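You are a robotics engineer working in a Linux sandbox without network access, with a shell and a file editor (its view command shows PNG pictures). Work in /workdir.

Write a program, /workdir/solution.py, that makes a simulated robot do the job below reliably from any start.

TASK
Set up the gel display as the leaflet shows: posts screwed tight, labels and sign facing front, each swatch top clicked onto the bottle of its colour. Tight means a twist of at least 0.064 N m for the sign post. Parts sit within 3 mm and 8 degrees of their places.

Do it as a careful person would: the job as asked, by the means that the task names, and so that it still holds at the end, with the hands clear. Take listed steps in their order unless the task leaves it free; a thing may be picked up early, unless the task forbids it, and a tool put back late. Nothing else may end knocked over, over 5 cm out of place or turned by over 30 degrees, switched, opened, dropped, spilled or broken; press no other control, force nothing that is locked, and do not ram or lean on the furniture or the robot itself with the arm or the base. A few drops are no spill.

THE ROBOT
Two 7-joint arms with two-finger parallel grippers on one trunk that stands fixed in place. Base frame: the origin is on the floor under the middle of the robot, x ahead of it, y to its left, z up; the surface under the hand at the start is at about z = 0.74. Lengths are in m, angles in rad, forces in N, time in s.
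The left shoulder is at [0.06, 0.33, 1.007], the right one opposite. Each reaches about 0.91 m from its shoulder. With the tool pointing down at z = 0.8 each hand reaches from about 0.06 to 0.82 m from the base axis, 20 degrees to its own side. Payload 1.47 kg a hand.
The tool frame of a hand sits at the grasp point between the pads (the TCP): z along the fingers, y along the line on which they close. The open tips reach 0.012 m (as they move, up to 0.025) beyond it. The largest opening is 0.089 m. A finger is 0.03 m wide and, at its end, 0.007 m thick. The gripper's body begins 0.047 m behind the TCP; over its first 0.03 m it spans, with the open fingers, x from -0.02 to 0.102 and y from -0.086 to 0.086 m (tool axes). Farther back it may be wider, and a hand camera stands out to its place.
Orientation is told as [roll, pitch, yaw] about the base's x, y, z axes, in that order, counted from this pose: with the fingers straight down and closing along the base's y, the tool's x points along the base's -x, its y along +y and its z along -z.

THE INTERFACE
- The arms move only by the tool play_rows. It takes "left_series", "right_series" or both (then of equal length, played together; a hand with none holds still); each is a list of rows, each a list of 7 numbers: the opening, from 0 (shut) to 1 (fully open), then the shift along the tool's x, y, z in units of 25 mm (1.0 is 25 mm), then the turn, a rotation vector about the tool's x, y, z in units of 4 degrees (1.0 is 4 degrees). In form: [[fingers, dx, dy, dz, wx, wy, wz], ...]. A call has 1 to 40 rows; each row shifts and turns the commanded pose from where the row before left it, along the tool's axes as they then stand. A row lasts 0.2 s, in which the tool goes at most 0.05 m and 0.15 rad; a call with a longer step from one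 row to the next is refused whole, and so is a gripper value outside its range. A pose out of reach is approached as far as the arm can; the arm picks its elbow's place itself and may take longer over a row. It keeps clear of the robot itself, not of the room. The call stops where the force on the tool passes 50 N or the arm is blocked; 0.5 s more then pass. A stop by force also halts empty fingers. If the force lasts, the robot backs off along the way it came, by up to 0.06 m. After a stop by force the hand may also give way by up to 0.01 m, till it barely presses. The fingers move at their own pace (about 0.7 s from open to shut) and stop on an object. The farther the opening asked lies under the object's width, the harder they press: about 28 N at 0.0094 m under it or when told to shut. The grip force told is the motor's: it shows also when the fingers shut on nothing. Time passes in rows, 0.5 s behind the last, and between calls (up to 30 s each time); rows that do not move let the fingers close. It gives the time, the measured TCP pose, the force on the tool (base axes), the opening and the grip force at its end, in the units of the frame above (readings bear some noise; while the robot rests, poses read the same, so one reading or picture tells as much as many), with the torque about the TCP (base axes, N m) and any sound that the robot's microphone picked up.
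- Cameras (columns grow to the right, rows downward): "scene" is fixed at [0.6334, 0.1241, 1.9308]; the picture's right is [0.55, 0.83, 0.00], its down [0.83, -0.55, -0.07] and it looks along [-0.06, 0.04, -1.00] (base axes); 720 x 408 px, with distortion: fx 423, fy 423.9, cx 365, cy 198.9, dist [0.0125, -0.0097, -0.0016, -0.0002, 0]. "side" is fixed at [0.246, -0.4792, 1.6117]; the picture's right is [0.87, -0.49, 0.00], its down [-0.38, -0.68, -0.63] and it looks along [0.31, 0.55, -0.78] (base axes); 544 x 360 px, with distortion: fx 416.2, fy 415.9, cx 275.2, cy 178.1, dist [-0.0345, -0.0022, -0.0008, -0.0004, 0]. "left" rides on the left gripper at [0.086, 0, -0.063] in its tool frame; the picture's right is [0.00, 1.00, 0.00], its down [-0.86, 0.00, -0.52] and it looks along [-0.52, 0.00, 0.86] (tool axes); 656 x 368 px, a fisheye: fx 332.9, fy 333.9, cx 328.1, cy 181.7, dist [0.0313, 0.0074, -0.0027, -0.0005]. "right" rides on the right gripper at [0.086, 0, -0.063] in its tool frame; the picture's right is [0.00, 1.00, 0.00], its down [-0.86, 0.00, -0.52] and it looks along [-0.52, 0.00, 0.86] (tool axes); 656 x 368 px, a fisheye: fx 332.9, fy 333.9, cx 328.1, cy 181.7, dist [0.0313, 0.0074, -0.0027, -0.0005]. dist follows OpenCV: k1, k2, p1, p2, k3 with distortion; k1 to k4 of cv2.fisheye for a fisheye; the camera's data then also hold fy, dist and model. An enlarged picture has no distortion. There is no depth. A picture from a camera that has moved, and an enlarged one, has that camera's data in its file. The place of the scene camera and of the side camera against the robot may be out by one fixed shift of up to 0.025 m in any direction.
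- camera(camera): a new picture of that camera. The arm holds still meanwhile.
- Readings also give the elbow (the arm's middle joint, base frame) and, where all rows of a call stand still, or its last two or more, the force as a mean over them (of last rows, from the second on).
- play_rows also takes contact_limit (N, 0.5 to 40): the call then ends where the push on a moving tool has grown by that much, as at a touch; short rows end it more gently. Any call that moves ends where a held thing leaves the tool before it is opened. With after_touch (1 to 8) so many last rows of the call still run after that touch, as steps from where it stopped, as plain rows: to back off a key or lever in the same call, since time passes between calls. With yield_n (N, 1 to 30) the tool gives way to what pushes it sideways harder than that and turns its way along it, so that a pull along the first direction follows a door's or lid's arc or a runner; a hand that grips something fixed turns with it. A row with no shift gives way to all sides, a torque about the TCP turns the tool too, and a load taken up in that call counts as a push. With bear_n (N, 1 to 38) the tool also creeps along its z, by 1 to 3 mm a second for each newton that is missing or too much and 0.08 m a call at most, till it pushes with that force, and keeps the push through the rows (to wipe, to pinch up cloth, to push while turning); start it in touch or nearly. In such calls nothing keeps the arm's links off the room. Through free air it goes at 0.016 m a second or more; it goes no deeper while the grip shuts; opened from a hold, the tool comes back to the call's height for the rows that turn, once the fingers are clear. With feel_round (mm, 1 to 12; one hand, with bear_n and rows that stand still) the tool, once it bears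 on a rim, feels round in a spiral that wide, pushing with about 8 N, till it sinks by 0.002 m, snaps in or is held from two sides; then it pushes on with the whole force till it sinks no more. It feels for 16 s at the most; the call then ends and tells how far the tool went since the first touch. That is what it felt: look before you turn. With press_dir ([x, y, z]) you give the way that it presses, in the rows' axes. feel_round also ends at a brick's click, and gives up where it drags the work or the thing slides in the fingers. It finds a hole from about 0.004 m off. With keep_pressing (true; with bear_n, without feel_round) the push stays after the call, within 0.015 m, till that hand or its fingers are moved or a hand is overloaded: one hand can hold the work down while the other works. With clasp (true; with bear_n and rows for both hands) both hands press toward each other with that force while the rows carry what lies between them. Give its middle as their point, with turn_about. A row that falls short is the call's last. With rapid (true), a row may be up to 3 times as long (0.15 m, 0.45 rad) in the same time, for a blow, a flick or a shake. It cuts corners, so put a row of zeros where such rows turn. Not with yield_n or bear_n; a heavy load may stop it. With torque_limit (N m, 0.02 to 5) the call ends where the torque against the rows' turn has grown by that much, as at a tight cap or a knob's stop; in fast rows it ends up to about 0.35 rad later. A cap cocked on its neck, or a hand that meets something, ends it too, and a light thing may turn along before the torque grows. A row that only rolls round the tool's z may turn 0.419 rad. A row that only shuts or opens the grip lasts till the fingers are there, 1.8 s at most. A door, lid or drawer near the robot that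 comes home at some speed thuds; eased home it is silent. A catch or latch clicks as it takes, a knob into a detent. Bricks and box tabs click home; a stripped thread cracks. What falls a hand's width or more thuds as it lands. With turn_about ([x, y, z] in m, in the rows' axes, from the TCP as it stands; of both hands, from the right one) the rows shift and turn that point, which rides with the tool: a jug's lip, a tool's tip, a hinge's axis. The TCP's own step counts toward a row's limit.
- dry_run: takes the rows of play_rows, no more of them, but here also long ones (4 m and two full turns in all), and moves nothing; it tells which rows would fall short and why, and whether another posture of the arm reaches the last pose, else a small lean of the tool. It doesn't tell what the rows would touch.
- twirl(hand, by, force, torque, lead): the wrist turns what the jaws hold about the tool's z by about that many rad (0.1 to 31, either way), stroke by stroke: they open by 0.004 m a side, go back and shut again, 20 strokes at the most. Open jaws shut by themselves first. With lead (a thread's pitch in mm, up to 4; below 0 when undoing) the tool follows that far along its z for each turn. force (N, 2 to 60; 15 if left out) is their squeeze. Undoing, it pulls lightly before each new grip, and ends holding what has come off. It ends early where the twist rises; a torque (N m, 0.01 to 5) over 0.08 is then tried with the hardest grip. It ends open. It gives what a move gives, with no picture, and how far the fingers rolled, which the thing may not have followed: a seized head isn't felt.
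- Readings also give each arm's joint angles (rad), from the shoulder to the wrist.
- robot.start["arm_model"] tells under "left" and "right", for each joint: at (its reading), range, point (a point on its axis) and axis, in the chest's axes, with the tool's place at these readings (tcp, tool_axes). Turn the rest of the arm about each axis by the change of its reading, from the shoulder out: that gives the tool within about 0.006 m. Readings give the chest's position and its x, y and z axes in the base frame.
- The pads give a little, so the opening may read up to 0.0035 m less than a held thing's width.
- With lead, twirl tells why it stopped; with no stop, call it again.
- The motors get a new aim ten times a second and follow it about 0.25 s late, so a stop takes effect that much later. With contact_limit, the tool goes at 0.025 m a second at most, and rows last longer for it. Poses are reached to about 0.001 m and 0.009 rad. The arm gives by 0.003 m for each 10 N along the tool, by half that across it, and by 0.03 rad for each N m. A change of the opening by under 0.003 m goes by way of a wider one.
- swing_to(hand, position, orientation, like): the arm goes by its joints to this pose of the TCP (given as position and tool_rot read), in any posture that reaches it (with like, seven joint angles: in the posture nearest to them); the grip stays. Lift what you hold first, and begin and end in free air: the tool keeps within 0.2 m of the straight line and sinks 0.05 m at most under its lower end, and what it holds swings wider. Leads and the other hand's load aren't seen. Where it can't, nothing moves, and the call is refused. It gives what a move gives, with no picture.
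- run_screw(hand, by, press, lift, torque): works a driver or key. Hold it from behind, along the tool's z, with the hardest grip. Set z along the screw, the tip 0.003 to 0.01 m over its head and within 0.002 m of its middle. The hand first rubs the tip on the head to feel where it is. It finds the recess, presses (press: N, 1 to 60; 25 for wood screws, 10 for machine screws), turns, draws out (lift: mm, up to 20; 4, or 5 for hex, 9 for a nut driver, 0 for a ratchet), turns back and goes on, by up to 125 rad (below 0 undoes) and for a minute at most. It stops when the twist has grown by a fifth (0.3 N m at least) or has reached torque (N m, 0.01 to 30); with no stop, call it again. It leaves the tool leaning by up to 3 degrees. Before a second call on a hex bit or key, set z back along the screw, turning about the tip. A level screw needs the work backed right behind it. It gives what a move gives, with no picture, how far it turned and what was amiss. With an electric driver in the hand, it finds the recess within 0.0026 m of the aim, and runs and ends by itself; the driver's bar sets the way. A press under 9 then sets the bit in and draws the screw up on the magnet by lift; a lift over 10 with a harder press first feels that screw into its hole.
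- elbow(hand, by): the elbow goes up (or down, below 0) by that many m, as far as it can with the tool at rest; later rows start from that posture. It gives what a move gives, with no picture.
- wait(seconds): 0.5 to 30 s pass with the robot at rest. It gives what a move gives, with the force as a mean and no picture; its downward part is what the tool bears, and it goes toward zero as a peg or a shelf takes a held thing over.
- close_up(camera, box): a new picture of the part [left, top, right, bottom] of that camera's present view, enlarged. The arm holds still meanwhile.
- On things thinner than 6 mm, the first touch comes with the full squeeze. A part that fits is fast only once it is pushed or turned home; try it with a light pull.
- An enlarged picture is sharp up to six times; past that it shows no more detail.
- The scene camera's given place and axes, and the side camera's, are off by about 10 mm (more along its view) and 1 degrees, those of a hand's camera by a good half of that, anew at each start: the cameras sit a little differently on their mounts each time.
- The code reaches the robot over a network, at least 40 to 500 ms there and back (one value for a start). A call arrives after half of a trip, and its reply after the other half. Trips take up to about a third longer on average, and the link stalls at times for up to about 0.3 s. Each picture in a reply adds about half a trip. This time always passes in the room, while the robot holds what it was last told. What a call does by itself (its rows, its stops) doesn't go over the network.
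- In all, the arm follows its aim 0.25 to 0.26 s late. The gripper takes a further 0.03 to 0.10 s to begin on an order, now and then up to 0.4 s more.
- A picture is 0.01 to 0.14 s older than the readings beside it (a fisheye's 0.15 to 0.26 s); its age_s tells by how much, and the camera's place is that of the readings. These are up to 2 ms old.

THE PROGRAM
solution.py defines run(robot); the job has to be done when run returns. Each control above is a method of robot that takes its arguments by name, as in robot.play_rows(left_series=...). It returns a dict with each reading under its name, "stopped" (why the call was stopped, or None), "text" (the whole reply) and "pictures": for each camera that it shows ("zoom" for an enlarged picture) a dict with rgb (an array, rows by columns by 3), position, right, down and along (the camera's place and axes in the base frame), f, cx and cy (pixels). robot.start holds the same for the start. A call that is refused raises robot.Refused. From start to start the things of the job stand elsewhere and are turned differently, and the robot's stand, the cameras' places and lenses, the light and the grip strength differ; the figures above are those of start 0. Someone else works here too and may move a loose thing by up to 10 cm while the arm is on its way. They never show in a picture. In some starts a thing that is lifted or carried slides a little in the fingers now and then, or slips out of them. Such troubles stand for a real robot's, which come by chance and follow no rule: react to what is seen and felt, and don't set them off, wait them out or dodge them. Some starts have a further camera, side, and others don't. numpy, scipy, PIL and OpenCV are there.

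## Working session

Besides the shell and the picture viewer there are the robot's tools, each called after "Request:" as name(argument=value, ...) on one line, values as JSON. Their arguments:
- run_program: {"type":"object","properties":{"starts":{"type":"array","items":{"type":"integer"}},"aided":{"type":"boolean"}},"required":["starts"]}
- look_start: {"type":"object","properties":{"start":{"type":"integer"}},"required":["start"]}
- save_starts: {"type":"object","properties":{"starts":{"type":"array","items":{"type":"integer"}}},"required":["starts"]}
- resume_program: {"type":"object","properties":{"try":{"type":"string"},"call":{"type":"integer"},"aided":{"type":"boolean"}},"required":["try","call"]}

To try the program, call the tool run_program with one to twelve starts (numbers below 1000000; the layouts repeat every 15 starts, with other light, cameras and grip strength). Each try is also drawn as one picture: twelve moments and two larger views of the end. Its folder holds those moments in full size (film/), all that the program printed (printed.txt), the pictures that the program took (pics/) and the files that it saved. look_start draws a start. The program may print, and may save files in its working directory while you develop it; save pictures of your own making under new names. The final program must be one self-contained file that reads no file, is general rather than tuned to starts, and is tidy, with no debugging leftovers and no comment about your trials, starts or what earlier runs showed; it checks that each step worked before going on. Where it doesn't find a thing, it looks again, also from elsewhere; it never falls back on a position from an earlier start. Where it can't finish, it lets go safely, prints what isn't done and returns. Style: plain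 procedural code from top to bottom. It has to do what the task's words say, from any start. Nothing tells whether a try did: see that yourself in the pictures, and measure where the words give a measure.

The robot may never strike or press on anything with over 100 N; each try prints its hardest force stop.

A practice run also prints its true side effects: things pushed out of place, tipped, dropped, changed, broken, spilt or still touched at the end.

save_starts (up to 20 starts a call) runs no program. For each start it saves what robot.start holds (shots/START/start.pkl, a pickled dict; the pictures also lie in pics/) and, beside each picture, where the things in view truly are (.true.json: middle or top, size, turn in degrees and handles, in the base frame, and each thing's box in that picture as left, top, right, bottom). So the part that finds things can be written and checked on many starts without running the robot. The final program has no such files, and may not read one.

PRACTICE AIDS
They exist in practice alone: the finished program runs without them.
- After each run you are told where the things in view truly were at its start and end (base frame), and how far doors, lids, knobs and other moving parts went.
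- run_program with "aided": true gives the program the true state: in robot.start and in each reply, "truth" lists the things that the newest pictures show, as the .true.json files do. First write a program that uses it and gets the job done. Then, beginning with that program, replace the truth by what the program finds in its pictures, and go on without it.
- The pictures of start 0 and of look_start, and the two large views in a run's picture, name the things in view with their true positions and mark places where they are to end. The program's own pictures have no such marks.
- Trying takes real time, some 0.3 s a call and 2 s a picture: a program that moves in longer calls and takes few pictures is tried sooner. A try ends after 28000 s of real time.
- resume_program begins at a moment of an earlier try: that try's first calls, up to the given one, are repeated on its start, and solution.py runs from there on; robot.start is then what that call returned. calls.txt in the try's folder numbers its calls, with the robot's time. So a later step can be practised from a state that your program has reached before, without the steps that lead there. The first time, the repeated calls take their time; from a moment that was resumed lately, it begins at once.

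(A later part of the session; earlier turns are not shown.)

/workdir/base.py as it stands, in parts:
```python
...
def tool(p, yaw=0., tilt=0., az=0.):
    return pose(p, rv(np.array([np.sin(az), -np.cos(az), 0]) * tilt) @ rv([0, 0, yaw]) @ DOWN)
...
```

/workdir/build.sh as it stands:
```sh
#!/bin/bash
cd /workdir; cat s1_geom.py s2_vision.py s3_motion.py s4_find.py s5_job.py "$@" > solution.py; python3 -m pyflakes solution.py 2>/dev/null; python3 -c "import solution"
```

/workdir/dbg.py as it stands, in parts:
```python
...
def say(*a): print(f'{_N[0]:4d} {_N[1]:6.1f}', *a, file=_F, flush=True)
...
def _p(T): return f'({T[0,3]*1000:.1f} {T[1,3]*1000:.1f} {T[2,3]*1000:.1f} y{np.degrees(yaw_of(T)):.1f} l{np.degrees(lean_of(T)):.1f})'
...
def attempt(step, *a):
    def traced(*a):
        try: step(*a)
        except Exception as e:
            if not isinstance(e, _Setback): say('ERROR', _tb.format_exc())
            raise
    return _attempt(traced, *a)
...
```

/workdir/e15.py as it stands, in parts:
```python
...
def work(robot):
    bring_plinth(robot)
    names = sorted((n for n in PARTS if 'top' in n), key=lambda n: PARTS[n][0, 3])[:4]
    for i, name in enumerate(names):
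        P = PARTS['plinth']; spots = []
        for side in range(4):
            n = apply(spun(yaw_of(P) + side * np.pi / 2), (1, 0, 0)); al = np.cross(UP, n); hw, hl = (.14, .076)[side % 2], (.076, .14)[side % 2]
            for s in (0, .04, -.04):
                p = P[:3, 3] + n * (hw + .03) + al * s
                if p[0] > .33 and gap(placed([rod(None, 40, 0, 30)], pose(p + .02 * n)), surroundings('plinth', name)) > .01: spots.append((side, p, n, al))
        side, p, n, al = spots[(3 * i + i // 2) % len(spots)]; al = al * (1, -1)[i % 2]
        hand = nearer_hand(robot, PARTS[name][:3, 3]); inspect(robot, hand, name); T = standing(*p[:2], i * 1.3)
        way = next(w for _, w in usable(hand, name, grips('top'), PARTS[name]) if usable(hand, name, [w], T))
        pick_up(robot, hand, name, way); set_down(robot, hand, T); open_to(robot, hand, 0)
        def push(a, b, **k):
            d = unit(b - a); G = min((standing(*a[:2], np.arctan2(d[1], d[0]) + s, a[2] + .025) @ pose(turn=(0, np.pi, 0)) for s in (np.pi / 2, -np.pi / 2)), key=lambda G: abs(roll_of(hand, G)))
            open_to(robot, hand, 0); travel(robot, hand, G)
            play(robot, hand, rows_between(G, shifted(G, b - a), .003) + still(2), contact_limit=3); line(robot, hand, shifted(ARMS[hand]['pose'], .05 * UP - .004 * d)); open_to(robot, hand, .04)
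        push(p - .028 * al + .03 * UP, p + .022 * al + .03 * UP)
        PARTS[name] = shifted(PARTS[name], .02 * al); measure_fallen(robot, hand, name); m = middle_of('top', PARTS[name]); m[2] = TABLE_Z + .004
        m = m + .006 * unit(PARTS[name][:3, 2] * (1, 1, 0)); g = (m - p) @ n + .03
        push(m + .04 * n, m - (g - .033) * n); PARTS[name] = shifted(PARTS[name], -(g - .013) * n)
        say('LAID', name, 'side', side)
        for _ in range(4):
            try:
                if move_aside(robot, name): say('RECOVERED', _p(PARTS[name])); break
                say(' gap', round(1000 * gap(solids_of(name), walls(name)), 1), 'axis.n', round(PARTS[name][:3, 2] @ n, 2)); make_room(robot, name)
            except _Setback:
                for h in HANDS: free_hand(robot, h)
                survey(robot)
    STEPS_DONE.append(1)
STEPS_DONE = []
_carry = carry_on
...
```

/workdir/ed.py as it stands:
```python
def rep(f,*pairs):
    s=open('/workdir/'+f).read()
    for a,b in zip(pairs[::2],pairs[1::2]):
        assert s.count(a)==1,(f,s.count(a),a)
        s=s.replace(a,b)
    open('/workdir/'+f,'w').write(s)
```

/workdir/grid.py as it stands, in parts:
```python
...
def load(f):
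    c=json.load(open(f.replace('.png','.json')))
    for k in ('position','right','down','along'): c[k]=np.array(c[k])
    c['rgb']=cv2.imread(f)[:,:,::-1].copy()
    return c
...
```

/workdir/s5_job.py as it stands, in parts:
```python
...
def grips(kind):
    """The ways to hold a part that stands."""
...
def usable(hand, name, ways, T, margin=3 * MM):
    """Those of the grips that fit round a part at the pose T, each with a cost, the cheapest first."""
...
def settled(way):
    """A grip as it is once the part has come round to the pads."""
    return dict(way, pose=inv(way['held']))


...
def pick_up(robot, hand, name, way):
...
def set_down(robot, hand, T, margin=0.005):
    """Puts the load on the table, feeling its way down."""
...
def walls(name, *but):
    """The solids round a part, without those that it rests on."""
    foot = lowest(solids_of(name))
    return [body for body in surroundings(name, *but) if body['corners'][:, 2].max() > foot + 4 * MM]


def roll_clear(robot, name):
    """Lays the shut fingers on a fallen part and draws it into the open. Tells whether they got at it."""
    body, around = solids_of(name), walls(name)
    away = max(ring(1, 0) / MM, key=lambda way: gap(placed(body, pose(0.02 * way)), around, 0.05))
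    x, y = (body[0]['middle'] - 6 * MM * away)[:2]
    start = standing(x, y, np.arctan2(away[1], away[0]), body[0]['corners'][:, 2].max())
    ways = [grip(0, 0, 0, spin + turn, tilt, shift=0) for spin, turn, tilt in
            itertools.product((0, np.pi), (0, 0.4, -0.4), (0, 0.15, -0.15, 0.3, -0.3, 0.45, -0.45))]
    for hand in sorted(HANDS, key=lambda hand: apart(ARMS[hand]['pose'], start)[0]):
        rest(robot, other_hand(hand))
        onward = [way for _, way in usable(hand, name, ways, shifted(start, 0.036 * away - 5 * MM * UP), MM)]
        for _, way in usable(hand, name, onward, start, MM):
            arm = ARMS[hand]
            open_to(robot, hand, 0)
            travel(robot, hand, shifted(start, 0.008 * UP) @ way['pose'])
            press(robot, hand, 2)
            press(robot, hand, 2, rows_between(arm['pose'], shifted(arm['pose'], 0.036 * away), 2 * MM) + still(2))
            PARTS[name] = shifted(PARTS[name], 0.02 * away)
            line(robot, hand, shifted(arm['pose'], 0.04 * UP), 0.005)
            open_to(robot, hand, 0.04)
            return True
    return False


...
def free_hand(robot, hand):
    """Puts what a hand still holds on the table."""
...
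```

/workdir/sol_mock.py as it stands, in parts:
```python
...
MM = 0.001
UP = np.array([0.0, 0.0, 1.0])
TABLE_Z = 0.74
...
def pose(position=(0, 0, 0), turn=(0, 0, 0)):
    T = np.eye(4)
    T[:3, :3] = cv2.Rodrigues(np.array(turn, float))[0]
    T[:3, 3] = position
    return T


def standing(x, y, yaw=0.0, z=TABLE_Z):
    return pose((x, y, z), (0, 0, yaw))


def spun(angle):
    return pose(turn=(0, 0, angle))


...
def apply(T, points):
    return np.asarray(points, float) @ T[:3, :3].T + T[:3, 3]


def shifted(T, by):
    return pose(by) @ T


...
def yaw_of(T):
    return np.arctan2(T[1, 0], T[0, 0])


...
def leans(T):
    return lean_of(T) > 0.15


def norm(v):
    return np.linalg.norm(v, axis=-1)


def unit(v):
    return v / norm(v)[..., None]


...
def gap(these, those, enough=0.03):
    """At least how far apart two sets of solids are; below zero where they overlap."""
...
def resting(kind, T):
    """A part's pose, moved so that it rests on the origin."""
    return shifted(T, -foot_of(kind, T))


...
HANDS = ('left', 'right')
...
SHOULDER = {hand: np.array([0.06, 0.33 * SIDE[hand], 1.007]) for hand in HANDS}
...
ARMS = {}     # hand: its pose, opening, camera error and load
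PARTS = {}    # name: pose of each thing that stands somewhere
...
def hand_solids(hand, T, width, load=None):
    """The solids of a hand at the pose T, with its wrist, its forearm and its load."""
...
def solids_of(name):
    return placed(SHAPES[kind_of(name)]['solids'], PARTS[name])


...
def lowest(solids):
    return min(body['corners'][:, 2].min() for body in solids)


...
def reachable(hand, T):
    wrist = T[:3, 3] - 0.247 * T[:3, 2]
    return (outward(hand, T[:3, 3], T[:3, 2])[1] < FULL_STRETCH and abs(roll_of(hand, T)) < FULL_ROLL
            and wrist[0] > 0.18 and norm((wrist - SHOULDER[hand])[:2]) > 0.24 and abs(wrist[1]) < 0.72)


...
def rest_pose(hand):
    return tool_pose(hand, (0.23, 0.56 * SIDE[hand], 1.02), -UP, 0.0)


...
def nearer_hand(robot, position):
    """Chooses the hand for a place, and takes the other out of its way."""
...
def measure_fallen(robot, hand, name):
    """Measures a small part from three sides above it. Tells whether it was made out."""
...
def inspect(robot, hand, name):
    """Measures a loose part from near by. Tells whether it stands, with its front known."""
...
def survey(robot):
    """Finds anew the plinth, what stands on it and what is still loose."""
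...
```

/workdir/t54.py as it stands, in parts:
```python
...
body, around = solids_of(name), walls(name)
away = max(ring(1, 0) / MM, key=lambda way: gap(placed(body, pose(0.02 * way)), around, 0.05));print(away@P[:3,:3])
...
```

Request:
run_program(starts=[133,134,135], aided=true)

```text
start 133: the program ran to its end; ended at 502 s after 141 calls; force stops 0; side effects: none; picture: runs/032_start133/film.png
truly, at the start (base frame, m): display plinth middle [0.491, 0.022, 0.757], turned -172.0 degrees; display sign middle [0.795, -0.212, 0.777], turned -91.0 degrees; display riser middle [0.905, 0.254, 0.761], turned -1.0 degrees; red gel bottle middle [0.747, 0.378, 0.776], turned -72.0 degrees; orange gel bottle middle [0.528, 0.246, 0.776], turned -92.0 degrees; yellow gel bottle middle [0.705, 0.085, 0.776], turned 97.0 degrees; green gel bottle middle [0.548, 0.451, 0.776], turned 26.0 degrees; teal gel bottle middle [0.686, 0.186, 0.776], turned -65.0 degrees; blue gel bottle middle [0.697, 0.253, 0.776], turned -67.0 degrees; purple gel bottle middle [0.589, 0.312, 0.776], turned -95.0 degrees; pink gel bottle middle [0.581, 0.382, 0.776], turned -74.0 degrees; sign post middle [0.74, -0.166, 0.829], turned -91.0 degrees; sign post middle [0.739, -0.256, 0.829], turned -91.0 degrees; red swatch top middle [0.517, -0.264, 0.758], turned 30.0 degrees; orange swatch top middle [0.753, -0.388, 0.758], turned -74.0 degrees; yellow swatch top middle [0.623, -0.113, 0.758], turned -163.0 degrees
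truly, at the end (base frame, m): display plinth middle [0.491, 0.022, 0.757], turned -172.0 degrees; display sign middle [0.795, -0.212, 0.777], turned -91.0 degrees; display riser middle [0.905, 0.254, 0.761], turned -1.0 degrees; red gel bottle middle [0.747, 0.378, 0.776], turned -72.0 degrees; orange gel bottle middle [0.528, 0.246, 0.776], turned -92.0 degrees; yellow gel bottle middle [0.705, 0.085, 0.776], turned 97.0 degrees; green gel bottle middle [0.548, 0.451, 0.776], turned 26.0 degrees; teal gel bottle middle [0.686, 0.186, 0.776], turned -65.0 degrees; blue gel bottle middle [0.697, 0.253, 0.776], turned -67.0 degrees; purple gel bottle middle [0.589, 0.312, 0.776], turned -95.0 degrees; pink gel bottle middle [0.581, 0.382, 0.776], turned -74.0 degrees; sign post middle [0.74, -0.166, 0.829], turned -91.0 degrees; sign post middle [0.739, -0.256, 0.829], turned -91.0 degrees; red swatch top middle [0.656, -0.027, 0.758], turned 62.0 degrees; orange swatch top middle [0.753, -0.388, 0.758], turned -74.0 degrees; yellow swatch top middle [0.623, -0.113, 0.758], turned -163.0 degrees
Setback: the right hand did not get to its place
Not done: first post, second post, riser, red bottle, orange bottle, yellow bottle, green bottle, red top, orange top, yellow top, green top, teal bottle, blue bottle, purple bottle, pink bottle, teal top, blue top, purple top, pink top, sign

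start 134: the program ran to its end; ended at 560 s after 156 calls; force stops 0; side effects: none; picture: runs/032_start134/film.png
truly, at the start (base frame, m): display plinth middle [0.612, 0.106, 0.757], turned -170.0 degrees; display sign middle [0.788, -0.197, 0.777], turned -91.0 degrees; display riser middle [0.838, 0.357, 0.761], turned 86.0 degrees; red gel bottle middle [0.752, 0.483, 0.776], turned -116.0 degrees; orange gel bottle middle [0.568, 0.42, 0.776], turned -86.0 degrees; yellow gel bottle middle [0.684, 0.245, 0.776], turned -100.0 degrees; green gel bottle middle [0.501, 0.485, 0.776], turned -109.0 degrees; teal gel bottle middle [0.573, 0.31, 0.776], turned -85.0 degrees; blue gel bottle middle [0.735, 0.32, 0.776], turned -76.0 degrees; purple gel bottle middle [0.647, 0.405, 0.776], turned -154.0 degrees; pink gel bottle middle [0.646, 0.523, 0.776], turned -116.0 degrees; sign post middle [0.733, -0.151, 0.829], turned -91.0 degrees; sign post middle [0.732, -0.241, 0.829], turned -91.0 degrees; red swatch top middle [0.512, -0.19, 0.758], turned 35.0 degrees; orange swatch top middle [0.676, -0.274, 0.758], turned -82.0 degrees; yellow swatch top middle [0.658, -0.05, 0.758], turned -102.0 degrees
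truly, at the end (base frame, m): display plinth middle [0.472, 0.036, 0.757], turned -169.0 degrees; display sign middle [0.788, -0.197, 0.777], turned -91.0 degrees; display riser middle [0.838, 0.357, 0.761], turned 86.0 degrees; red gel bottle middle [0.752, 0.483, 0.776], turned -116.0 degrees; orange gel bottle middle [0.568, 0.42, 0.776], turned -86.0 degrees; yellow gel bottle middle [0.684, 0.245, 0.776], turned -100.0 degrees; green gel bottle middle [0.501, 0.485, 0.776], turned -109.0 degrees; teal gel bottle middle [0.573, 0.31, 0.776], turned -85.0 degrees; blue gel bottle middle [0.735, 0.32, 0.776], turned -76.0 degrees; purple gel bottle middle [0.647, 0.405, 0.776], turned -154.0 degrees; pink gel bottle middle [0.646, 0.523, 0.776], turned -116.0 degrees; sign post middle [0.733, -0.151, 0.829], turned -91.0 degrees; sign post middle [0.732, -0.241, 0.829], turned -91.0 degrees; red swatch top middle [0.63, 0.03, 0.758], turned 69.0 degrees; orange swatch top middle [0.676, -0.274, 0.758], turned -82.0 degrees; yellow swatch top middle [0.658, -0.05, 0.758], turned -102.0 degrees
Setback: the right hand did not get to its place
Not done: first post, second post, riser, red bottle, orange bottle, yellow bottle, green bottle, red top, orange top, yellow top, green top, teal bottle, blue bottle, purple bottle, pink bottle, teal top, blue top, purple top, pink top, sign

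start 135: the program ran to its end; ended at 645 s after 195 calls; force stops 0; side effects: none; picture: runs/032_start135/film.png
truly, at the start (base frame, m): display plinth middle [0.716, 0.171, 0.757], turned -173.0 degrees; display sign middle [0.795, -0.126, 0.777], turned -82.0 degrees; display riser middle [0.834, 0.529, 0.761], turned 106.0 degrees; red gel bottle middle [0.763, 0.357, 0.776], turned -90.0 degrees; orange gel bottle middle [0.527, 0.378, 0.776], turned -68.0 degrees; yellow gel bottle middle [0.726, 0.303, 0.776], turned -77.0 degrees; green gel bottle middle [0.739, 0.405, 0.776], turned -8.0 degrees; teal gel bottle middle [0.534, 0.223, 0.776], turned -94.0 degrees; blue gel bottle middle [0.681, 0.382, 0.776], turned -80.0 degrees; purple gel bottle middle [0.734, 0.488, 0.776], turned -92.0 degrees; pink gel bottle middle [0.674, 0.503, 0.776], turned -58.0 degrees; sign post middle [0.733, -0.09, 0.829], turned -82.0 degrees; sign post middle [0.746, -0.179, 0.829], turned -82.0 degrees; red swatch top middle [0.552, -0.122, 0.758], turned -108.0 degrees; orange swatch top middle [0.665, -0.291, 0.758], turned -58.0 degrees; yellow swatch top middle [0.66, -0.047, 0.758], turned 55.0 degrees
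truly, at the end (base frame, m): display plinth middle [0.455, 0.06, 0.757], turned -172.0 degrees; display sign middle [0.795, -0.126, 0.777], turned -82.0 degrees; display riser middle [0.834, 0.529, 0.761], turned 106.0 degrees; red gel bottle middle [0.763, 0.357, 0.776], turned -90.0 degrees; orange gel bottle middle [0.527, 0.378, 0.776], turned -68.0 degrees; yellow gel bottle middle [0.726, 0.303, 0.776], turned -77.0 degrees; green gel bottle middle [0.739, 0.405, 0.776], turned -8.0 degrees; teal gel bottle middle [0.372, 0.22, 0.776], turned 0.0 degrees; blue gel bottle middle [0.681, 0.382, 0.776], turned -80.0 degrees; purple gel bottle middle [0.734, 0.488, 0.776], turned -92.0 degrees; pink gel bottle middle [0.674, 0.503, 0.776], turned -58.0 degrees; sign post middle [0.733, -0.09, 0.829], turned -82.0 degrees; sign post middle [0.746, -0.179, 0.829], turned -82.0 degrees; red swatch top middle [0.552, -0.122, 0.758], turned -108.0 degrees; orange swatch top middle [0.665, -0.291, 0.758], turned -58.0 degrees; yellow swatch top middle [0.66, -0.047, 0.758], turned 55.0 degrees
Setback: the right hand did not get to its place
Not done: first post, second post, riser, red bottle, orange bottle, yellow bottle, green bottle, red top, orange top, yellow top, green top, teal bottle, blue bottle, purple bottle, pink bottle, teal top, blue top, purple top, pink top, sign
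```

```bash
cd /workdir; grep -h "SETBACK\|LAID\|ROLLED\|RECOV\| gap\|ERROR" runs/032_*/debug.txt | cut -c1-150; grep -c . /tmp/mock2.txt; grep "FAIL\|ROOM\|resc" /tmp/mock2.txt | cut -c1-420
```

```text
  78  282.9 LAID green top side 1
 101  383.5 RECOVERED (430.0 -290.3 740.0 y0.0 l0.0)
 135  484.8 SETBACK the right hand did not get to its place travel<push<work<carry_on<carry_on<traced<attempt<attempt
 100  391.9 LAID green top side 1
 118  445.4 RECOVERED (431.3 -290.0 740.0 y0.0 l0.0)
 150  541.8 SETBACK the right hand did not get to its place travel<push<work<carry_on<carry_on<traced<attempt<attempt
 134  459.2 LAID green top side 1
 156  527.3 RECOVERED (429.3 -290.4 740.0 y0.0 l0.0)
 189  627.5 SETBACK the right hand did not get to its place travel<push<work<carry_on<carry_on<traced<attempt<attempt
22
```

```bash
cd /workdir; export OMP_NUM_THREADS=1; python3 - <<'E'
from ed import rep
rep('e15.py',"[:4]\n    for i, name in enumerate(names):\n","[:3]\n    for i, name in enumerate(names * 3):\n        if not attempt(trial, robot, i, name):\n            for h in HANDS: free_hand(robot, h)\n            survey(robot)\ndef trial(robot, i, name):\n    if 1:\n",
"if p[0] > .33 and","if .33 < p[0] < .57 and abs(p[1]) < .16 and",
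"inspect(robot, hand, name); T =","assert inspect(robot, hand, name); T =",
"""        say('LAID', name, 'side', side)
""","""        assert measure_fallen(robot, hand, name)
        say('LAID', name, 'side', side, 'gap', round(1000 * gap(solids_of(name), walls(name)), 1), 'axis.n', round(PARTS[name][:3, 2] @ n, 2), _p(PARTS[name]))
        roll_clear(robot, name); assert not inspect(robot, hand, name)
        say('AFTER gap', round(1000 * gap(solids_of(name), walls(name), .1), 1), 'axis.n', round(PARTS[name][:3, 2] @ n, 2), _p(PARTS[name]))
""",
"    STEPS_DONE.append(1)\n","",
"""        m = m + .006 * unit(PARTS[name][:3, 2] * (1, 1, 0)); g =""","""        m = m + .003 * unit(PARTS[name][:3, 2] * (1, 1, 0)); g =""",
"m - (g - .033) * n)","m - (g - .0335) * n)")
E
./build.sh dbg.py e15.py
```

```text
(no output)
```

Request:
run_program(starts=[136,137], aided=true)

```text
start 136: the program ran to its end; ended at 1786 s after 517 calls; force stops 0; side effects: none; picture: runs/033_start136/film.png
truly, at the start (base frame, m): display plinth middle [0.68, 0.198, 0.757], turned 178.0 degrees; display sign middle [0.868, -0.134, 0.777], turned -82.0 degrees; display riser middle [0.844, 0.454, 0.761], turned -107.0 degrees; red gel bottle middle [0.74, 0.48, 0.776], turned -75.0 degrees; orange gel bottle middle [0.667, 0.383, 0.776], turned -98.0 degrees; yellow gel bottle middle [0.732, 0.328, 0.776], turned -91.0 degrees; green gel bottle middle [0.649, 0.559, 0.776], turned -87.0 degrees; teal gel bottle middle [0.558, 0.322, 0.776], turned -82.0 degrees; blue gel bottle middle [0.742, 0.386, 0.776], turned -12.0 degrees; purple gel bottle middle [0.568, 0.399, 0.776], turned 44.0 degrees; pink gel bottle middle [0.699, 0.582, 0.776], turned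 -100.0 degrees; sign post middle [0.806, -0.097, 0.829], turned -82.0 degrees; sign post middle [0.819, -0.186, 0.829], turned -82.0 degrees; red swatch top middle [0.597, -0.084, 0.758], turned -96.0 degrees; orange swatch top middle [0.59, -0.201, 0.758], turned 157.0 degrees; yellow swatch top middle [0.703, -0.016, 0.758], turned -112.0 degrees
truly, at the end (base frame, m): display plinth middle [0.486, 0.029, 0.757], turned -162.0 degrees; display sign middle [0.868, -0.134, 0.777], turned -82.0 degrees; display riser middle [0.844, 0.454, 0.761], turned -107.0 degrees; red gel bottle middle [0.74, 0.48, 0.776], turned -75.0 degrees; orange gel bottle middle [0.667, 0.383, 0.776], turned -98.0 degrees; yellow gel bottle middle [0.732, 0.328, 0.776], turned -91.0 degrees; green gel bottle middle [0.649, 0.559, 0.776], turned -87.0 degrees; teal gel bottle middle [0.558, 0.322, 0.776], turned -82.0 degrees; blue gel bottle middle [0.742, 0.386, 0.776], turned -12.0 degrees; purple gel bottle middle [0.568, 0.399, 0.776], turned 44.0 degrees; pink gel bottle middle [0.699, 0.582, 0.776], turned -100.0 degrees; sign post middle [0.806, -0.097, 0.829], turned -82.0 degrees; sign post middle [0.819, -0.186, 0.829], turned -82.0 degrees; red swatch top middle [0.587, -0.039, 0.758], turned -98.0 degrees; orange swatch top middle [0.449, 0.112, 0.758], turned 100.0 degrees; yellow swatch top middle [0.703, -0.016, 0.758], turned -112.0 degrees
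Setback: the right hand did not get to its place
Setback: 
Setback: the right hand did not get to its place
Setback: 
Setback: 
Setback: 
Setback: the right hand did not get to its place
Setback: 
Setback: 
Not done: first post, second post, riser, red bottle, orange bottle, yellow bottle, green bottle, red top, orange top, yellow top, green top, teal bottle, blue bottle, purple bottle, pink bottle, teal top, blue top, purple top, pink top, sign

start 137: the program ran to its end; ended at 1761 s after 509 calls; force stops 0; side effects: none; picture: runs/033_start137/film.png
truly, at the start (base frame, m): display plinth middle [0.576, 0.031, 0.757], turned -16.0 degrees; display sign middle [0.799, -0.321, 0.777], turned -95.0 degrees; display riser middle [0.882, 0.39, 0.761], turned 151.0 degrees; red gel bottle middle [0.697, 0.376, 0.776], turned -65.0 degrees; orange gel bottle middle [0.552, 0.199, 0.776], turned -118.0 degrees; yellow gel bottle middle [0.774, 0.19, 0.776], turned 42.0 degrees; green gel bottle middle [0.619, 0.44, 0.776], turned -133.0 degrees; teal gel bottle middle [0.635, 0.277, 0.776], turned -78.0 degrees; blue gel bottle middle [0.703, 0.265, 0.776], turned -88.0 degrees; purple gel bottle middle [0.516, 0.258, 0.776], turned -147.0 degrees; pink gel bottle middle [0.639, 0.354, 0.776], turned -118.0 degrees; sign post middle [0.747, -0.271, 0.829], turned -95.0 degrees; sign post middle [0.739, -0.361, 0.829], turned -95.0 degrees; red swatch top middle [0.528, -0.292, 0.758], turned -168.0 degrees; orange swatch top middle [0.595, -0.273, 0.758], turned -84.0 degrees; yellow swatch top middle [0.659, -0.143, 0.758], turned -88.0 degrees
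truly, at the end (base frame, m): display plinth middle [0.465, 0.029, 0.757], turned -13.0 degrees; display sign middle [0.799, -0.321, 0.777], turned -95.0 degrees; display riser middle [0.882, 0.39, 0.761], turned 151.0 degrees; red gel bottle middle [0.697, 0.376, 0.776], turned -65.0 degrees; orange gel bottle middle [0.552, 0.198, 0.776], turned -118.0 degrees; yellow gel bottle middle [0.774, 0.19, 0.776], turned 42.0 degrees; green gel bottle middle [0.619, 0.44, 0.776], turned -133.0 degrees; teal gel bottle middle [0.635, 0.277, 0.776], turned -78.0 degrees; blue gel bottle middle [0.703, 0.265, 0.776], turned -88.0 degrees; purple gel bottle middle [0.516, 0.258, 0.776], turned -147.0 degrees; pink gel bottle middle [0.639, 0.354, 0.776], turned -118.0 degrees; sign post middle [0.747, -0.271, 0.829], turned -95.0 degrees; sign post middle [0.739, -0.361, 0.829], turned -95.0 degrees; red swatch top middle [0.415, -0.049, 0.758], turned 77.0 degrees; orange swatch top middle [0.512, -0.086, 0.758], turned 145.0 degrees; yellow swatch top middle [0.659, -0.143, 0.758], turned -88.0 degrees
Setback: the right hand did not get to its place
Setback: 
Setback: the right hand did not get to its place
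Setback: 
Setback: 
Setback: the left hand did not get to its place
Setback: 
Setback: 
Not done: first post, second post, riser, red bottle, orange bottle, yellow bottle, green bottle, red top, orange top, yellow top, green top, teal bottle, blue bottle, purple bottle, pink bottle, teal top, blue top, purple top, pink top, sign
```

```bash
cd /workdir; grep -h "SETBACK\|LAID\|AFTER\|ROLLED\|RECOV\| gap\|Error" runs/033_*/debug.txt | cut -c1-130; grep -h "press<roll" runs/033_*/debug.txt | head -6 | cut -c1-150;  grep -c . /tmp/mock2.txt; grep "FAIL\|ROOM\|resc" /tmp/mock2.txt | cut -c1-420
```

```text
 129  455.2 LAID green top side 0 gap 13.7 axis.n -0.0 (348.4 -86.8 739.8 y16.3 l0.7)
 131  473.9 SETBACK the right hand did not get to its place travel<roll_clear<trial<traced<attempt<attempt<work<carry_on<carry_on
 194  673.7 LAID orange top side 3 gap 3.0 axis.n -0.0 (448.2 112.8 739.7 y100.0 l0.1)
 196  697.1 ROLLED False
AssertionError
 263  915.0 LAID red top side 1 gap 14.0 axis.n -0.01 (585.1 -45.8 739.8 y144.4 l0.6)
 266  938.2 SETBACK the right hand did not get to its place travel<roll_clear<trial<traced<attempt<attempt<work<carry_on<carry_on
 400 1386.4 LAID green top side 0 gap 14.2 axis.n 0.0 (349.2 -91.2 739.8 y88.4 l0.3)
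 402 1404.8 SETBACK the right hand did not get to its place travel<roll_clear<trial<traced<attempt<attempt<work<carry_on<carry_on
 483 1672.4 LAID red top side 1 gap 9.3 axis.n -0.0 (584.7 -41.4 739.8 y-99.6 l0.4)
 489 1700.6 ROLLED True
AssertionError
 107  383.9 LAID green top side 1 gap 13.0 axis.n 0.01 (458.4 135.2 739.9 y5.3 l1.1)
 109  404.3 SETBACK the right hand did not get to its place travel<roll_clear<trial<traced<attempt<attempt<work<carry_on<carry_on
 170  598.0 LAID red top side 3 gap 0.5 axis.n -0.02 (415.6 -49.6 740.1 y82.5 l1.7)
 172  620.7 ROLLED False
AssertionError
 239  835.5 LAID orange top side 3 gap 12.7 axis.n -0.02 (513.2 -85.9 740.2 y142.5 l2.4)
 241  856.6 SETBACK the right hand did not get to its place travel<roll_clear<trial<traced<attempt<attempt<work<carry_on<carry_on
 303 1050.6 LAID green top side 1 gap 2.1 axis.n -0.01 (517.2 110.0 739.8 y-117.6 l0.6)
 305 1071.8 ROLLED False
 315 1101.5 AFTER gap 2.1 axis.n -0.01 (517.2 110.0 739.9 y-115.4 l0.7)
 339 1184.1 RECOVERED (430.4 278.5 740.0 y0.0 l0.0)
 435 1503.5 LAID green top side 1 gap 12.8 axis.n -0.01 (422.4 143.7 740.0 y82.4 l1.5)
 438 1525.9 SETBACK the left hand did not get to its place travel<roll_clear<trial<traced<attempt<attempt<work<carry_on<carry_on
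 486 1691.4   play_rows play<press<roll_clear {'bear_n': 2} z 0.8002 F [0.1, 0.0, 0.4] w 0.0
 487 1696.1   play_rows play<press<roll_clear {'bear_n': 2} z 0.7844 F [0.0, 0.3, -0.1] w 0.0
66
```

```bash
cd /workdir; export OMP_NUM_THREADS=1; python3 - <<'E'
from ed import rep
rep('s5_job.py',"np.arctan2(away[1], away[0]), body[0]['corners'][:, 2].max())","np.arctan2(away[1], away[0]), max(piece['corners'][:, 2].max() for piece in body))",
"shifted(start, 0.008 * UP) @ way['pose'])","shifted(start, 0.01 * UP) @ way['pose'])")
s=open('/workdir/e15.py').read()
a=s.index("        hand = nearer_hand(robot, PARTS[name][:3, 3]); assert");b=s.index("        def push(")
s=s[:a]+'''        hand = nearer_hand(robot, PARTS[name][:3, 3]); assert inspect(robot, hand, name); found = None
        for _, way in usable(hand, name, [w for w in grips('top') if w['tilt'] > .8], PARTS[name]):
            back, across = -way['pose'][:3, 2], way['pose'][:3, 1]; over = across * (1 if np.cross(back, UP) @ across > 0 else -1)
            Q = shifted(resting('top', pose(turn=np.pi / 2 * over)), 4 * MM * UP)
            for s in (al, -al):
                T = standing(*(p + .005 * n)[:2], np.arctan2(s[1], s[0]) - np.arctan2(Q[1, 2], Q[0, 2])) @ Q
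                if not found and usable(hand, name, [settled(way)], T, 0): found = way, T
        assert found, 'no way to lay'
        pick_up(robot, hand, name, found[0]); set_down(robot, hand, found[1])
'''+s[b:]
s=s.replace("""        push(p - .028 * al + .03 * UP, p + .022 * al + .03 * UP)
        PARTS[name] = shifted(PARTS[name], .02 * al); measure_fallen(robot, hand, name); m""","""        assert measure_fallen(robot, hand, name) and leans(PARTS[name]), 'stands'; m""")
s=s.replace("m[2] = TABLE_Z + .004","m[2] = TABLE_Z + .005").replace("names * 3","names * 2")
s=s.replace("        roll_clear(robot, name); assert not","        assert leans(PARTS[name]); roll_clear(robot, name); assert not")
open('/workdir/e15.py','w').write(s)
E
./build.sh dbg.py e15.py
```

```text
(no output)
```

Request:
run_program(starts=[138], aided=true)

```text
start 138: the program ran to its end; ended at 767 s after 218 calls; force stops 0; side effects: none; picture: runs/034_start138/film.png
truly, at the start (base frame, m): display plinth middle [0.598, -0.017, 0.757], turned -22.0 degrees; display sign middle [0.784, -0.295, 0.777], turned -86.0 degrees; display riser middle [0.869, 0.248, 0.761], turned 15.0 degrees; red gel bottle middle [0.671, 0.324, 0.776], turned -94.0 degrees; orange gel bottle middle [0.5, 0.239, 0.776], turned -69.0 degrees; yellow gel bottle middle [0.704, 0.162, 0.776], turned -63.0 degrees; green gel bottle middle [0.742, 0.368, 0.776], turned -112.0 degrees; teal gel bottle middle [0.646, 0.14, 0.776], turned -101.0 degrees; blue gel bottle middle [0.65, 0.246, 0.776], turned -97.0 degrees; purple gel bottle middle [0.576, 0.313, 0.776], turned -102.0 degrees; pink gel bottle middle [0.654, 0.406, 0.776], turned -120.0 degrees; sign post middle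 [0.725, -0.254, 0.829], turned -86.0 degrees; sign post middle [0.731, -0.344, 0.829], turned -86.0 degrees; red swatch top middle [0.52, -0.313, 0.758], turned -117.0 degrees; orange swatch top middle [0.551, -0.377, 0.758], turned -27.0 degrees; yellow swatch top middle [0.549, -0.185, 0.758], turned -58.0 degrees
truly, at the end (base frame, m): display plinth middle [0.499, -0.013, 0.757], turned -23.0 degrees; display sign middle [0.784, -0.295, 0.777], turned -86.0 degrees; display riser middle [0.869, 0.248, 0.761], turned 15.0 degrees; red gel bottle middle [0.671, 0.324, 0.776], turned -94.0 degrees; orange gel bottle middle [0.5, 0.239, 0.776], turned -69.0 degrees; yellow gel bottle middle [0.704, 0.162, 0.776], turned -63.0 degrees; green gel bottle middle [0.742, 0.368, 0.776], turned -112.0 degrees; teal gel bottle middle [0.646, 0.14, 0.776], turned -101.0 degrees; blue gel bottle middle [0.65, 0.246, 0.776], turned -97.0 degrees; purple gel bottle middle [0.576, 0.313, 0.776], turned -102.0 degrees; pink gel bottle middle [0.654, 0.406, 0.776], turned -120.0 degrees; sign post middle [0.725, -0.254, 0.829], turned -86.0 degrees; sign post middle [0.731, -0.344, 0.829], turned -86.0 degrees; red swatch top middle [0.577, -0.299, 0.758], turned -117.0 degrees; orange swatch top middle [0.551, -0.377, 0.758], turned -27.0 degrees; yellow swatch top middle [0.549, -0.185, 0.758], turned -58.0 degrees
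Setback: no way to lay
Setback: no way to lay
Setback: the red top is not where it was seen
Setback: no way to lay
Setback: no way to lay
Setback: no way to lay
Not done: first post, second post, riser, red bottle, orange bottle, yellow bottle, green bottle, red top, orange top, yellow top, green top, teal bottle, blue bottle, purple bottle, pink bottle, teal top, blue top, purple top, pink top, sign
```

```bash
cd /workdir; grep -h "SETBACK\|LAID\|AFTER\|ROLLED\|RECOV\| gap\|Error" runs/034_*/debug.txt | cut -c1-130; grep -h "press<roll" runs/034_*/debug.txt | head -6 | cut -c1-150;  grep -c . /tmp/mock2.txt; grep "FAIL\|ROOM\|resc" /tmp/mock2.txt | cut -c1-420
```

```text
AssertionError: no way to lay
AssertionError: no way to lay
 124  453.4 SETBACK the red top is not where it was seen inspect<trial<traced<attempt<attempt<work<carry_on<carry_on<traced
AssertionError: no way to lay
AssertionError: no way to lay
AssertionError: no way to lay
103
```

```bash
cd /workdir; export OMP_NUM_THREADS=1; cat > t54.py <<'E'
exec(open("dev.py").read())
name='red top';PARTS['plinth']=P=standing(.49,0,-.3);PARTS[name]=standing(.43,-.29,0);hand='right'
for h in HANDS: ARMS[h]=dict(pose=rest_pose(h),load=None,width=0.04)
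ways=[w for _,w in usable(hand, name, [w for w in grips('top') if w['tilt'] > .6], PARTS[name])];print(len(ways),{round(w['tilt'],2) for w in ways})
for hover in (4,8,12):
  for dist in (.035,.045):
    o=[]
    for side in range(4):
        n = apply(spun(yaw_of(P) + side * np.pi / 2), (1, 0, 0)); al = np.cross(UP, n);p=P[:3,3]+n*((.14,.076)[side%2]+dist);c=0
        for way in ways:
            back, across = -way['pose'][:3, 2], way['pose'][:3, 1]; over = across * (1 if np.cross(back, UP) @ across > 0 else -1)
            Q = shifted(resting('top', pose(turn=np.pi / 2 * over)), hover * MM * UP)
            for s in (al,-al):
                T = standing(*p[:2], np.arctan2(s[1], s[0]) - np.arctan2(Q[1, 2], Q[0, 2])) @ Q
                c+=len(usable(hand, name, [settled(way)], T, 0))
        o.append(c)
    print(hover,dist,o)
E
python3 t54.py
```

```text
16 {np.float64(0.7), np.float64(0.87)}
4 0.035 [0, 0, 0, 0]
4 0.045 [0, 0, 0, 0]
8 0.035 [0, 0, 0, 0]
8 0.045 [0, 0, 0, 0]
12 0.035 [0, 0, 0, 0]
12 0.045 [0, 0, 0, 0]
```

```bash
cd /workdir; export OMP_NUM_THREADS=1; cat > t55.py <<'E'
exec(open('t54.py').read().split('for hover')[0])
for way in ways[:2]+ways[-2:]:
    back, across = -way['pose'][:3, 2], way['pose'][:3, 1]; over = across * (1 if np.cross(back, UP) @ across > 0 else -1)
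    Q = resting('top', pose(turn=np.pi / 2 * over));T=standing(.45,-.2,0)@Q;tool=T@settled(way)['pose']
    print(way['tilt'],tool[:3,2],reachable(hand,tool),lowest(hand_solids(hand,tool,way['opening']))-TABLE_Z,lowest(hand_solids(hand,tool,way['opening'])[:2])-TABLE_Z)
E
python3 t55.py
```

```text
16 {np.float64(0.7), np.float64(0.87)}
0.6981317007977318 [-0.542 -0.542 -0.643] True -0.027859536789667683 -0.027859536789667683
0.6981317007977318 [-0.542  0.542 -0.643] True -0.027859536789667683 -0.027859536789667683
0.8726646259971648 [ 0.455 -0.455 -0.766] True -0.00308491326974758 -0.00308491326974758
0.8726646259971648 [ 0.455  0.455 -0.766] True -0.00308491326974758 -0.00308491326974758
```

```bash
cd /workdir; export OMP_NUM_THREADS=1; sed -i 's#np.pi / 2 \* over#1.42 * over#' t54.py e15.py; python3 t54.py; sed -i 's#over)), 4 \* MM \* UP)#over)), 8 * MM * UP)#; s#(p + .005 \* n)#(p + .012 * n)#' e15.py; ./build.sh dbg.py e15.py
```

```text
16 {np.float64(0.7), np.float64(0.87)}
4 0.035 [8, 8, 16, 16]
4 0.045 [8, 8, 16, 16]
8 0.035 [8, 8, 16, 16]
8 0.045 [8, 8, 16, 16]
12 0.035 [8, 8, 16, 16]
12 0.045 [8, 8, 16, 16]
```

Request:
run_program(starts=[139], aided=true)

```text
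start 139: the program ran to its end; ended at 1423 s after 440 calls; force stops 0; side effects: none; picture: runs/035_start139/film.png
truly, at the start (base frame, m): display plinth middle [0.502, 0.064, 0.757], turned -169.0 degrees; display sign middle [0.806, -0.108, 0.777], turned -96.0 degrees; display riser middle [0.903, 0.511, 0.761], turned 127.0 degrees; red gel bottle middle [0.731, 0.468, 0.776], turned -102.0 degrees; orange gel bottle middle [0.479, 0.309, 0.776], turned -142.0 degrees; yellow gel bottle middle [0.818, 0.19, 0.776], turned -50.0 degrees; green gel bottle middle [0.511, 0.511, 0.776], turned -122.0 degrees; teal gel bottle middle [0.561, 0.332, 0.776], turned 168.0 degrees; blue gel bottle middle [0.684, 0.324, 0.776], turned -120.0 degrees; purple gel bottle middle [0.566, 0.392, 0.776], turned -81.0 degrees; pink gel bottle middle [0.565, 0.45, 0.776], turned -89.0 degrees; sign post middle [0.755, -0.057, 0.829], turned -96.0 degrees; sign post middle [0.746, -0.147, 0.829], turned -96.0 degrees; red swatch top middle [0.542, -0.231, 0.758], turned -157.0 degrees; orange swatch top middle [0.727, -0.281, 0.758], turned -75.0 degrees; yellow swatch top middle [0.69, -0.063, 0.758], turned -91.0 degrees
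truly, at the end (base frame, m): display plinth middle [0.466, 0.036, 0.757], turned -168.0 degrees; display sign middle [0.806, -0.108, 0.777], turned -96.0 degrees; display riser middle [0.903, 0.511, 0.761], turned 127.0 degrees; red gel bottle middle [0.731, 0.468, 0.776], turned -102.0 degrees; orange gel bottle middle [0.479, 0.309, 0.776], turned -142.0 degrees; yellow gel bottle middle [0.818, 0.19, 0.776], turned -50.0 degrees; green gel bottle middle [0.511, 0.511, 0.776], turned -122.0 degrees; teal gel bottle middle [0.561, 0.332, 0.776], turned 168.0 degrees; blue gel bottle middle [0.684, 0.324, 0.776], turned -120.0 degrees; purple gel bottle middle [0.566, 0.392, 0.776], turned -81.0 degrees; pink gel bottle middle [0.565, 0.45, 0.776], turned -89.0 degrees; sign post middle [0.755, -0.057, 0.829], turned -96.0 degrees; sign post middle [0.746, -0.147, 0.829], turned -96.0 degrees; red swatch top middle [0.393, 0.274, 0.758], turned 58.0 degrees; orange swatch top middle [0.727, -0.281, 0.758], turned -75.0 degrees; yellow swatch top middle [0.69, -0.063, 0.758], turned -91.0 degrees
Setback: 
Setback: 
Setback: the purple top has moved
Not done: first post, second post, riser, red bottle, orange bottle, yellow bottle, green bottle, red top, orange top, yellow top, green top, teal bottle, blue bottle, purple bottle, pink bottle, teal top, blue top, purple top, pink top, sign
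```

```bash
cd /workdir; grep -h "SETBACK\|LAID\|AFTER\|ROLLED\|RECOV\| gap\|Error" runs/035_*/debug.txt | cut -c1-130; grep -h "press<roll" runs/035_*/debug.txt | head -6 | cut -c1-150;  grep -c . /tmp/mock2.txt; grep "FAIL\|ROOM\|resc" /tmp/mock2.txt | cut -c1-420
```

```text
 102  346.1 LAID green top side 1 gap 1.4 axis.n 0.71 (498.1 -44.5 756.0 y53.9 l113.2)
 108  373.7 ROLLED True
 116  391.8 AFTER gap 5.5 axis.n 0.65 (496.7 -49.6 755.8 y54.7 l110.9)
 142  479.5 RECOVERED (429.2 -283.8 754.1 y12.2 l90.0)
 182  594.8 LAID red top side 3 gap -0.6 axis.n 0.85 (429.5 111.6 755.7 y-119.8 l110.8)
 188  623.4 ROLLED True
 196  641.8 AFTER gap 0.0 axis.n 0.87 (428.0 111.4 755.6 y-108.5 l109.7)
 227  756.3 RECOVERED (397.2 278.2 740.0 y62.6 l0.0)
 269  883.2 LAID purple top side 1 gap 0.1 axis.n 0.83 (502.4 -40.4 756.8 y-26.5 l113.5)
 275  912.5 ROLLED True
 283  931.0 AFTER gap -0.3 axis.n 0.82 (503.9 -39.8 758.1 y-112.3 l114.4)
 305 1018.6 SETBACK the right hand was stopped: stopped in row 36 (right hand): the held thing left the tool; the commanded pose i
 351 1158.5 RECOVERED (369.3 -233.2 740.0 y-0.1 l0.0)
AssertionError
AssertionError
 415 1358.2 SETBACK the purple top has moved close_on<take_hold<pick_up<trial<traced<attempt<attempt<work<carry_on
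 105  364.8   play_rows play<press<roll_clear {'bear_n': 2} z 0.7963 F [-0.5, -0.3, 0.1] w 0.0
 106  369.4   play_rows play<press<roll_clear {'bear_n': 2} z 0.7856 F [-0.2, -0.6, 0.6] w 0.0
 185  614.5   play_rows play<press<roll_clear {'bear_n': 2} z 0.796 F [-0.7, -0.4, -0.2] w 0.0
 186  619.1   play_rows play<press<roll_clear {'bear_n': 2} z 0.7838 F [-0.1, -0.2, -0.4] w 0.0
 272  903.6   play_rows play<press<roll_clear {'bear_n': 2} z 0.7971 F [0.1, 0.3, 0.6] w 0.0
 273  908.1   play_rows play<press<roll_clear {'bear_n': 2} z 0.7839 F [0.9, -0.7, 0.9] w 0.0
120
105 P(0.45,0.06,-172) pliPl44 firP10 firP secP10 secP resc resc ROOM FAIL Setback('no grip was found for the riser') @work>install>fetch><lambda>>make_room t=275 calls=128 cpu=7 
```

```bash
cd /workdir; grep -n "def roll_clear" -A24 s5_job.py; ps aux | grep -c "mock2"; export OMP_NUM_THREADS=1; python3 - <<'E'
import pickle,numpy as np,solution as S
l=pickle.load(open('layouts2.pkl','rb'))[105]
for n in ('riser','leaflet'): print(n,l[n][:2,3].round(3),round(np.degrees(S.yaw_of(l[n]))))
S.PARTS.update(l);print(sorted((round(1000*S.gap(S.solids_of('riser'),S.solids_of(n),.2)),n) for n in l if n!='riser')[:4])
L=pickle.load(open('layouts2.pkl','rb'))[:120]
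print('farthest risers',sorted(((round(float(S.norm(m['riser'][:2,3]-S.SHOULDER['left'][:2])),3),i) for i,m in enumerate(L)),reverse=True)[:8])
print('real',sorted(round(float(S.norm(m['riser'][:2,3]-S.SHOULDER['left'][:2])),3) for m in pickle.load(open('layouts.pkl','rb'))[:15])[-5:])
E
```

```text
373:def roll_clear(robot, name):
374-    """Lays the shut fingers on a fallen part and draws it into the open. Tells whether they got at it."""
375-    body, around = solids_of(name), walls(name)
376-    away = max(ring(1, 0) / MM, key=lambda way: gap(placed(body, pose(0.02 * way)), around, 0.05))
377-    x, y = (body[0]['middle'] - 6 * MM * away)[:2]
378-    start = standing(x, y, np.arctan2(away[1], away[0]), max(piece['corners'][:, 2].max() for piece in body))
379-    ways = [grip(0, 0, 0, spin + turn, tilt, shift=0) for spin, turn, tilt in
380-            itertools.product((0, np.pi), (0, 0.4, -0.4), (0, 0.15, -0.15, 0.3, -0.3, 0.45, -0.45))]
381-    for hand in sorted(HANDS, key=lambda hand: apart(ARMS[hand]['pose'], start)[0]):
382-        rest(robot, other_hand(hand))
383-        onward = [way for _, way in usable(hand, name, ways, shifted(start, 0.036 * away - 5 * MM * UP), MM)]
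384-        for _, way in usable(hand, name, onward, start, MM):
385-            arm = ARMS[hand]
386-            open_to(robot, hand, 0)
387-            travel(robot, hand, shifted(start, 0.01 * UP) @ way['pose'])
388-            press(robot, hand, 2)
389-            press(robot, hand, 2, rows_between(arm['pose'], shifted(arm['pose'], 0.036 * away), 2 * MM) + still(2))
390-            PARTS[name] = shifted(PARTS[name], 0.02 * away)
391-            line(robot, hand, shifted(arm['pose'], 0.04 * UP), 0.005)
392-            open_to(robot, hand, 0.04)
393-            return True
394-    return False
395-
396-
397-def make_room(robot, name):
1
riser [0.933 0.536] 140
leaflet [0.878 0.115] -91
[(115, 'leaflet'), (137, 'pink bottle'), (170, 'red bottle'), (189, 'green bottle')]
farthest risers [(0.921, 31), (0.897, 105), (0.895, 51), (0.889, 33), (0.878, 61), (0.876, 80), (0.874, 88), (0.87, 95)]
real [0.821, 0.824, 0.848, 0.85, 0.862]
```

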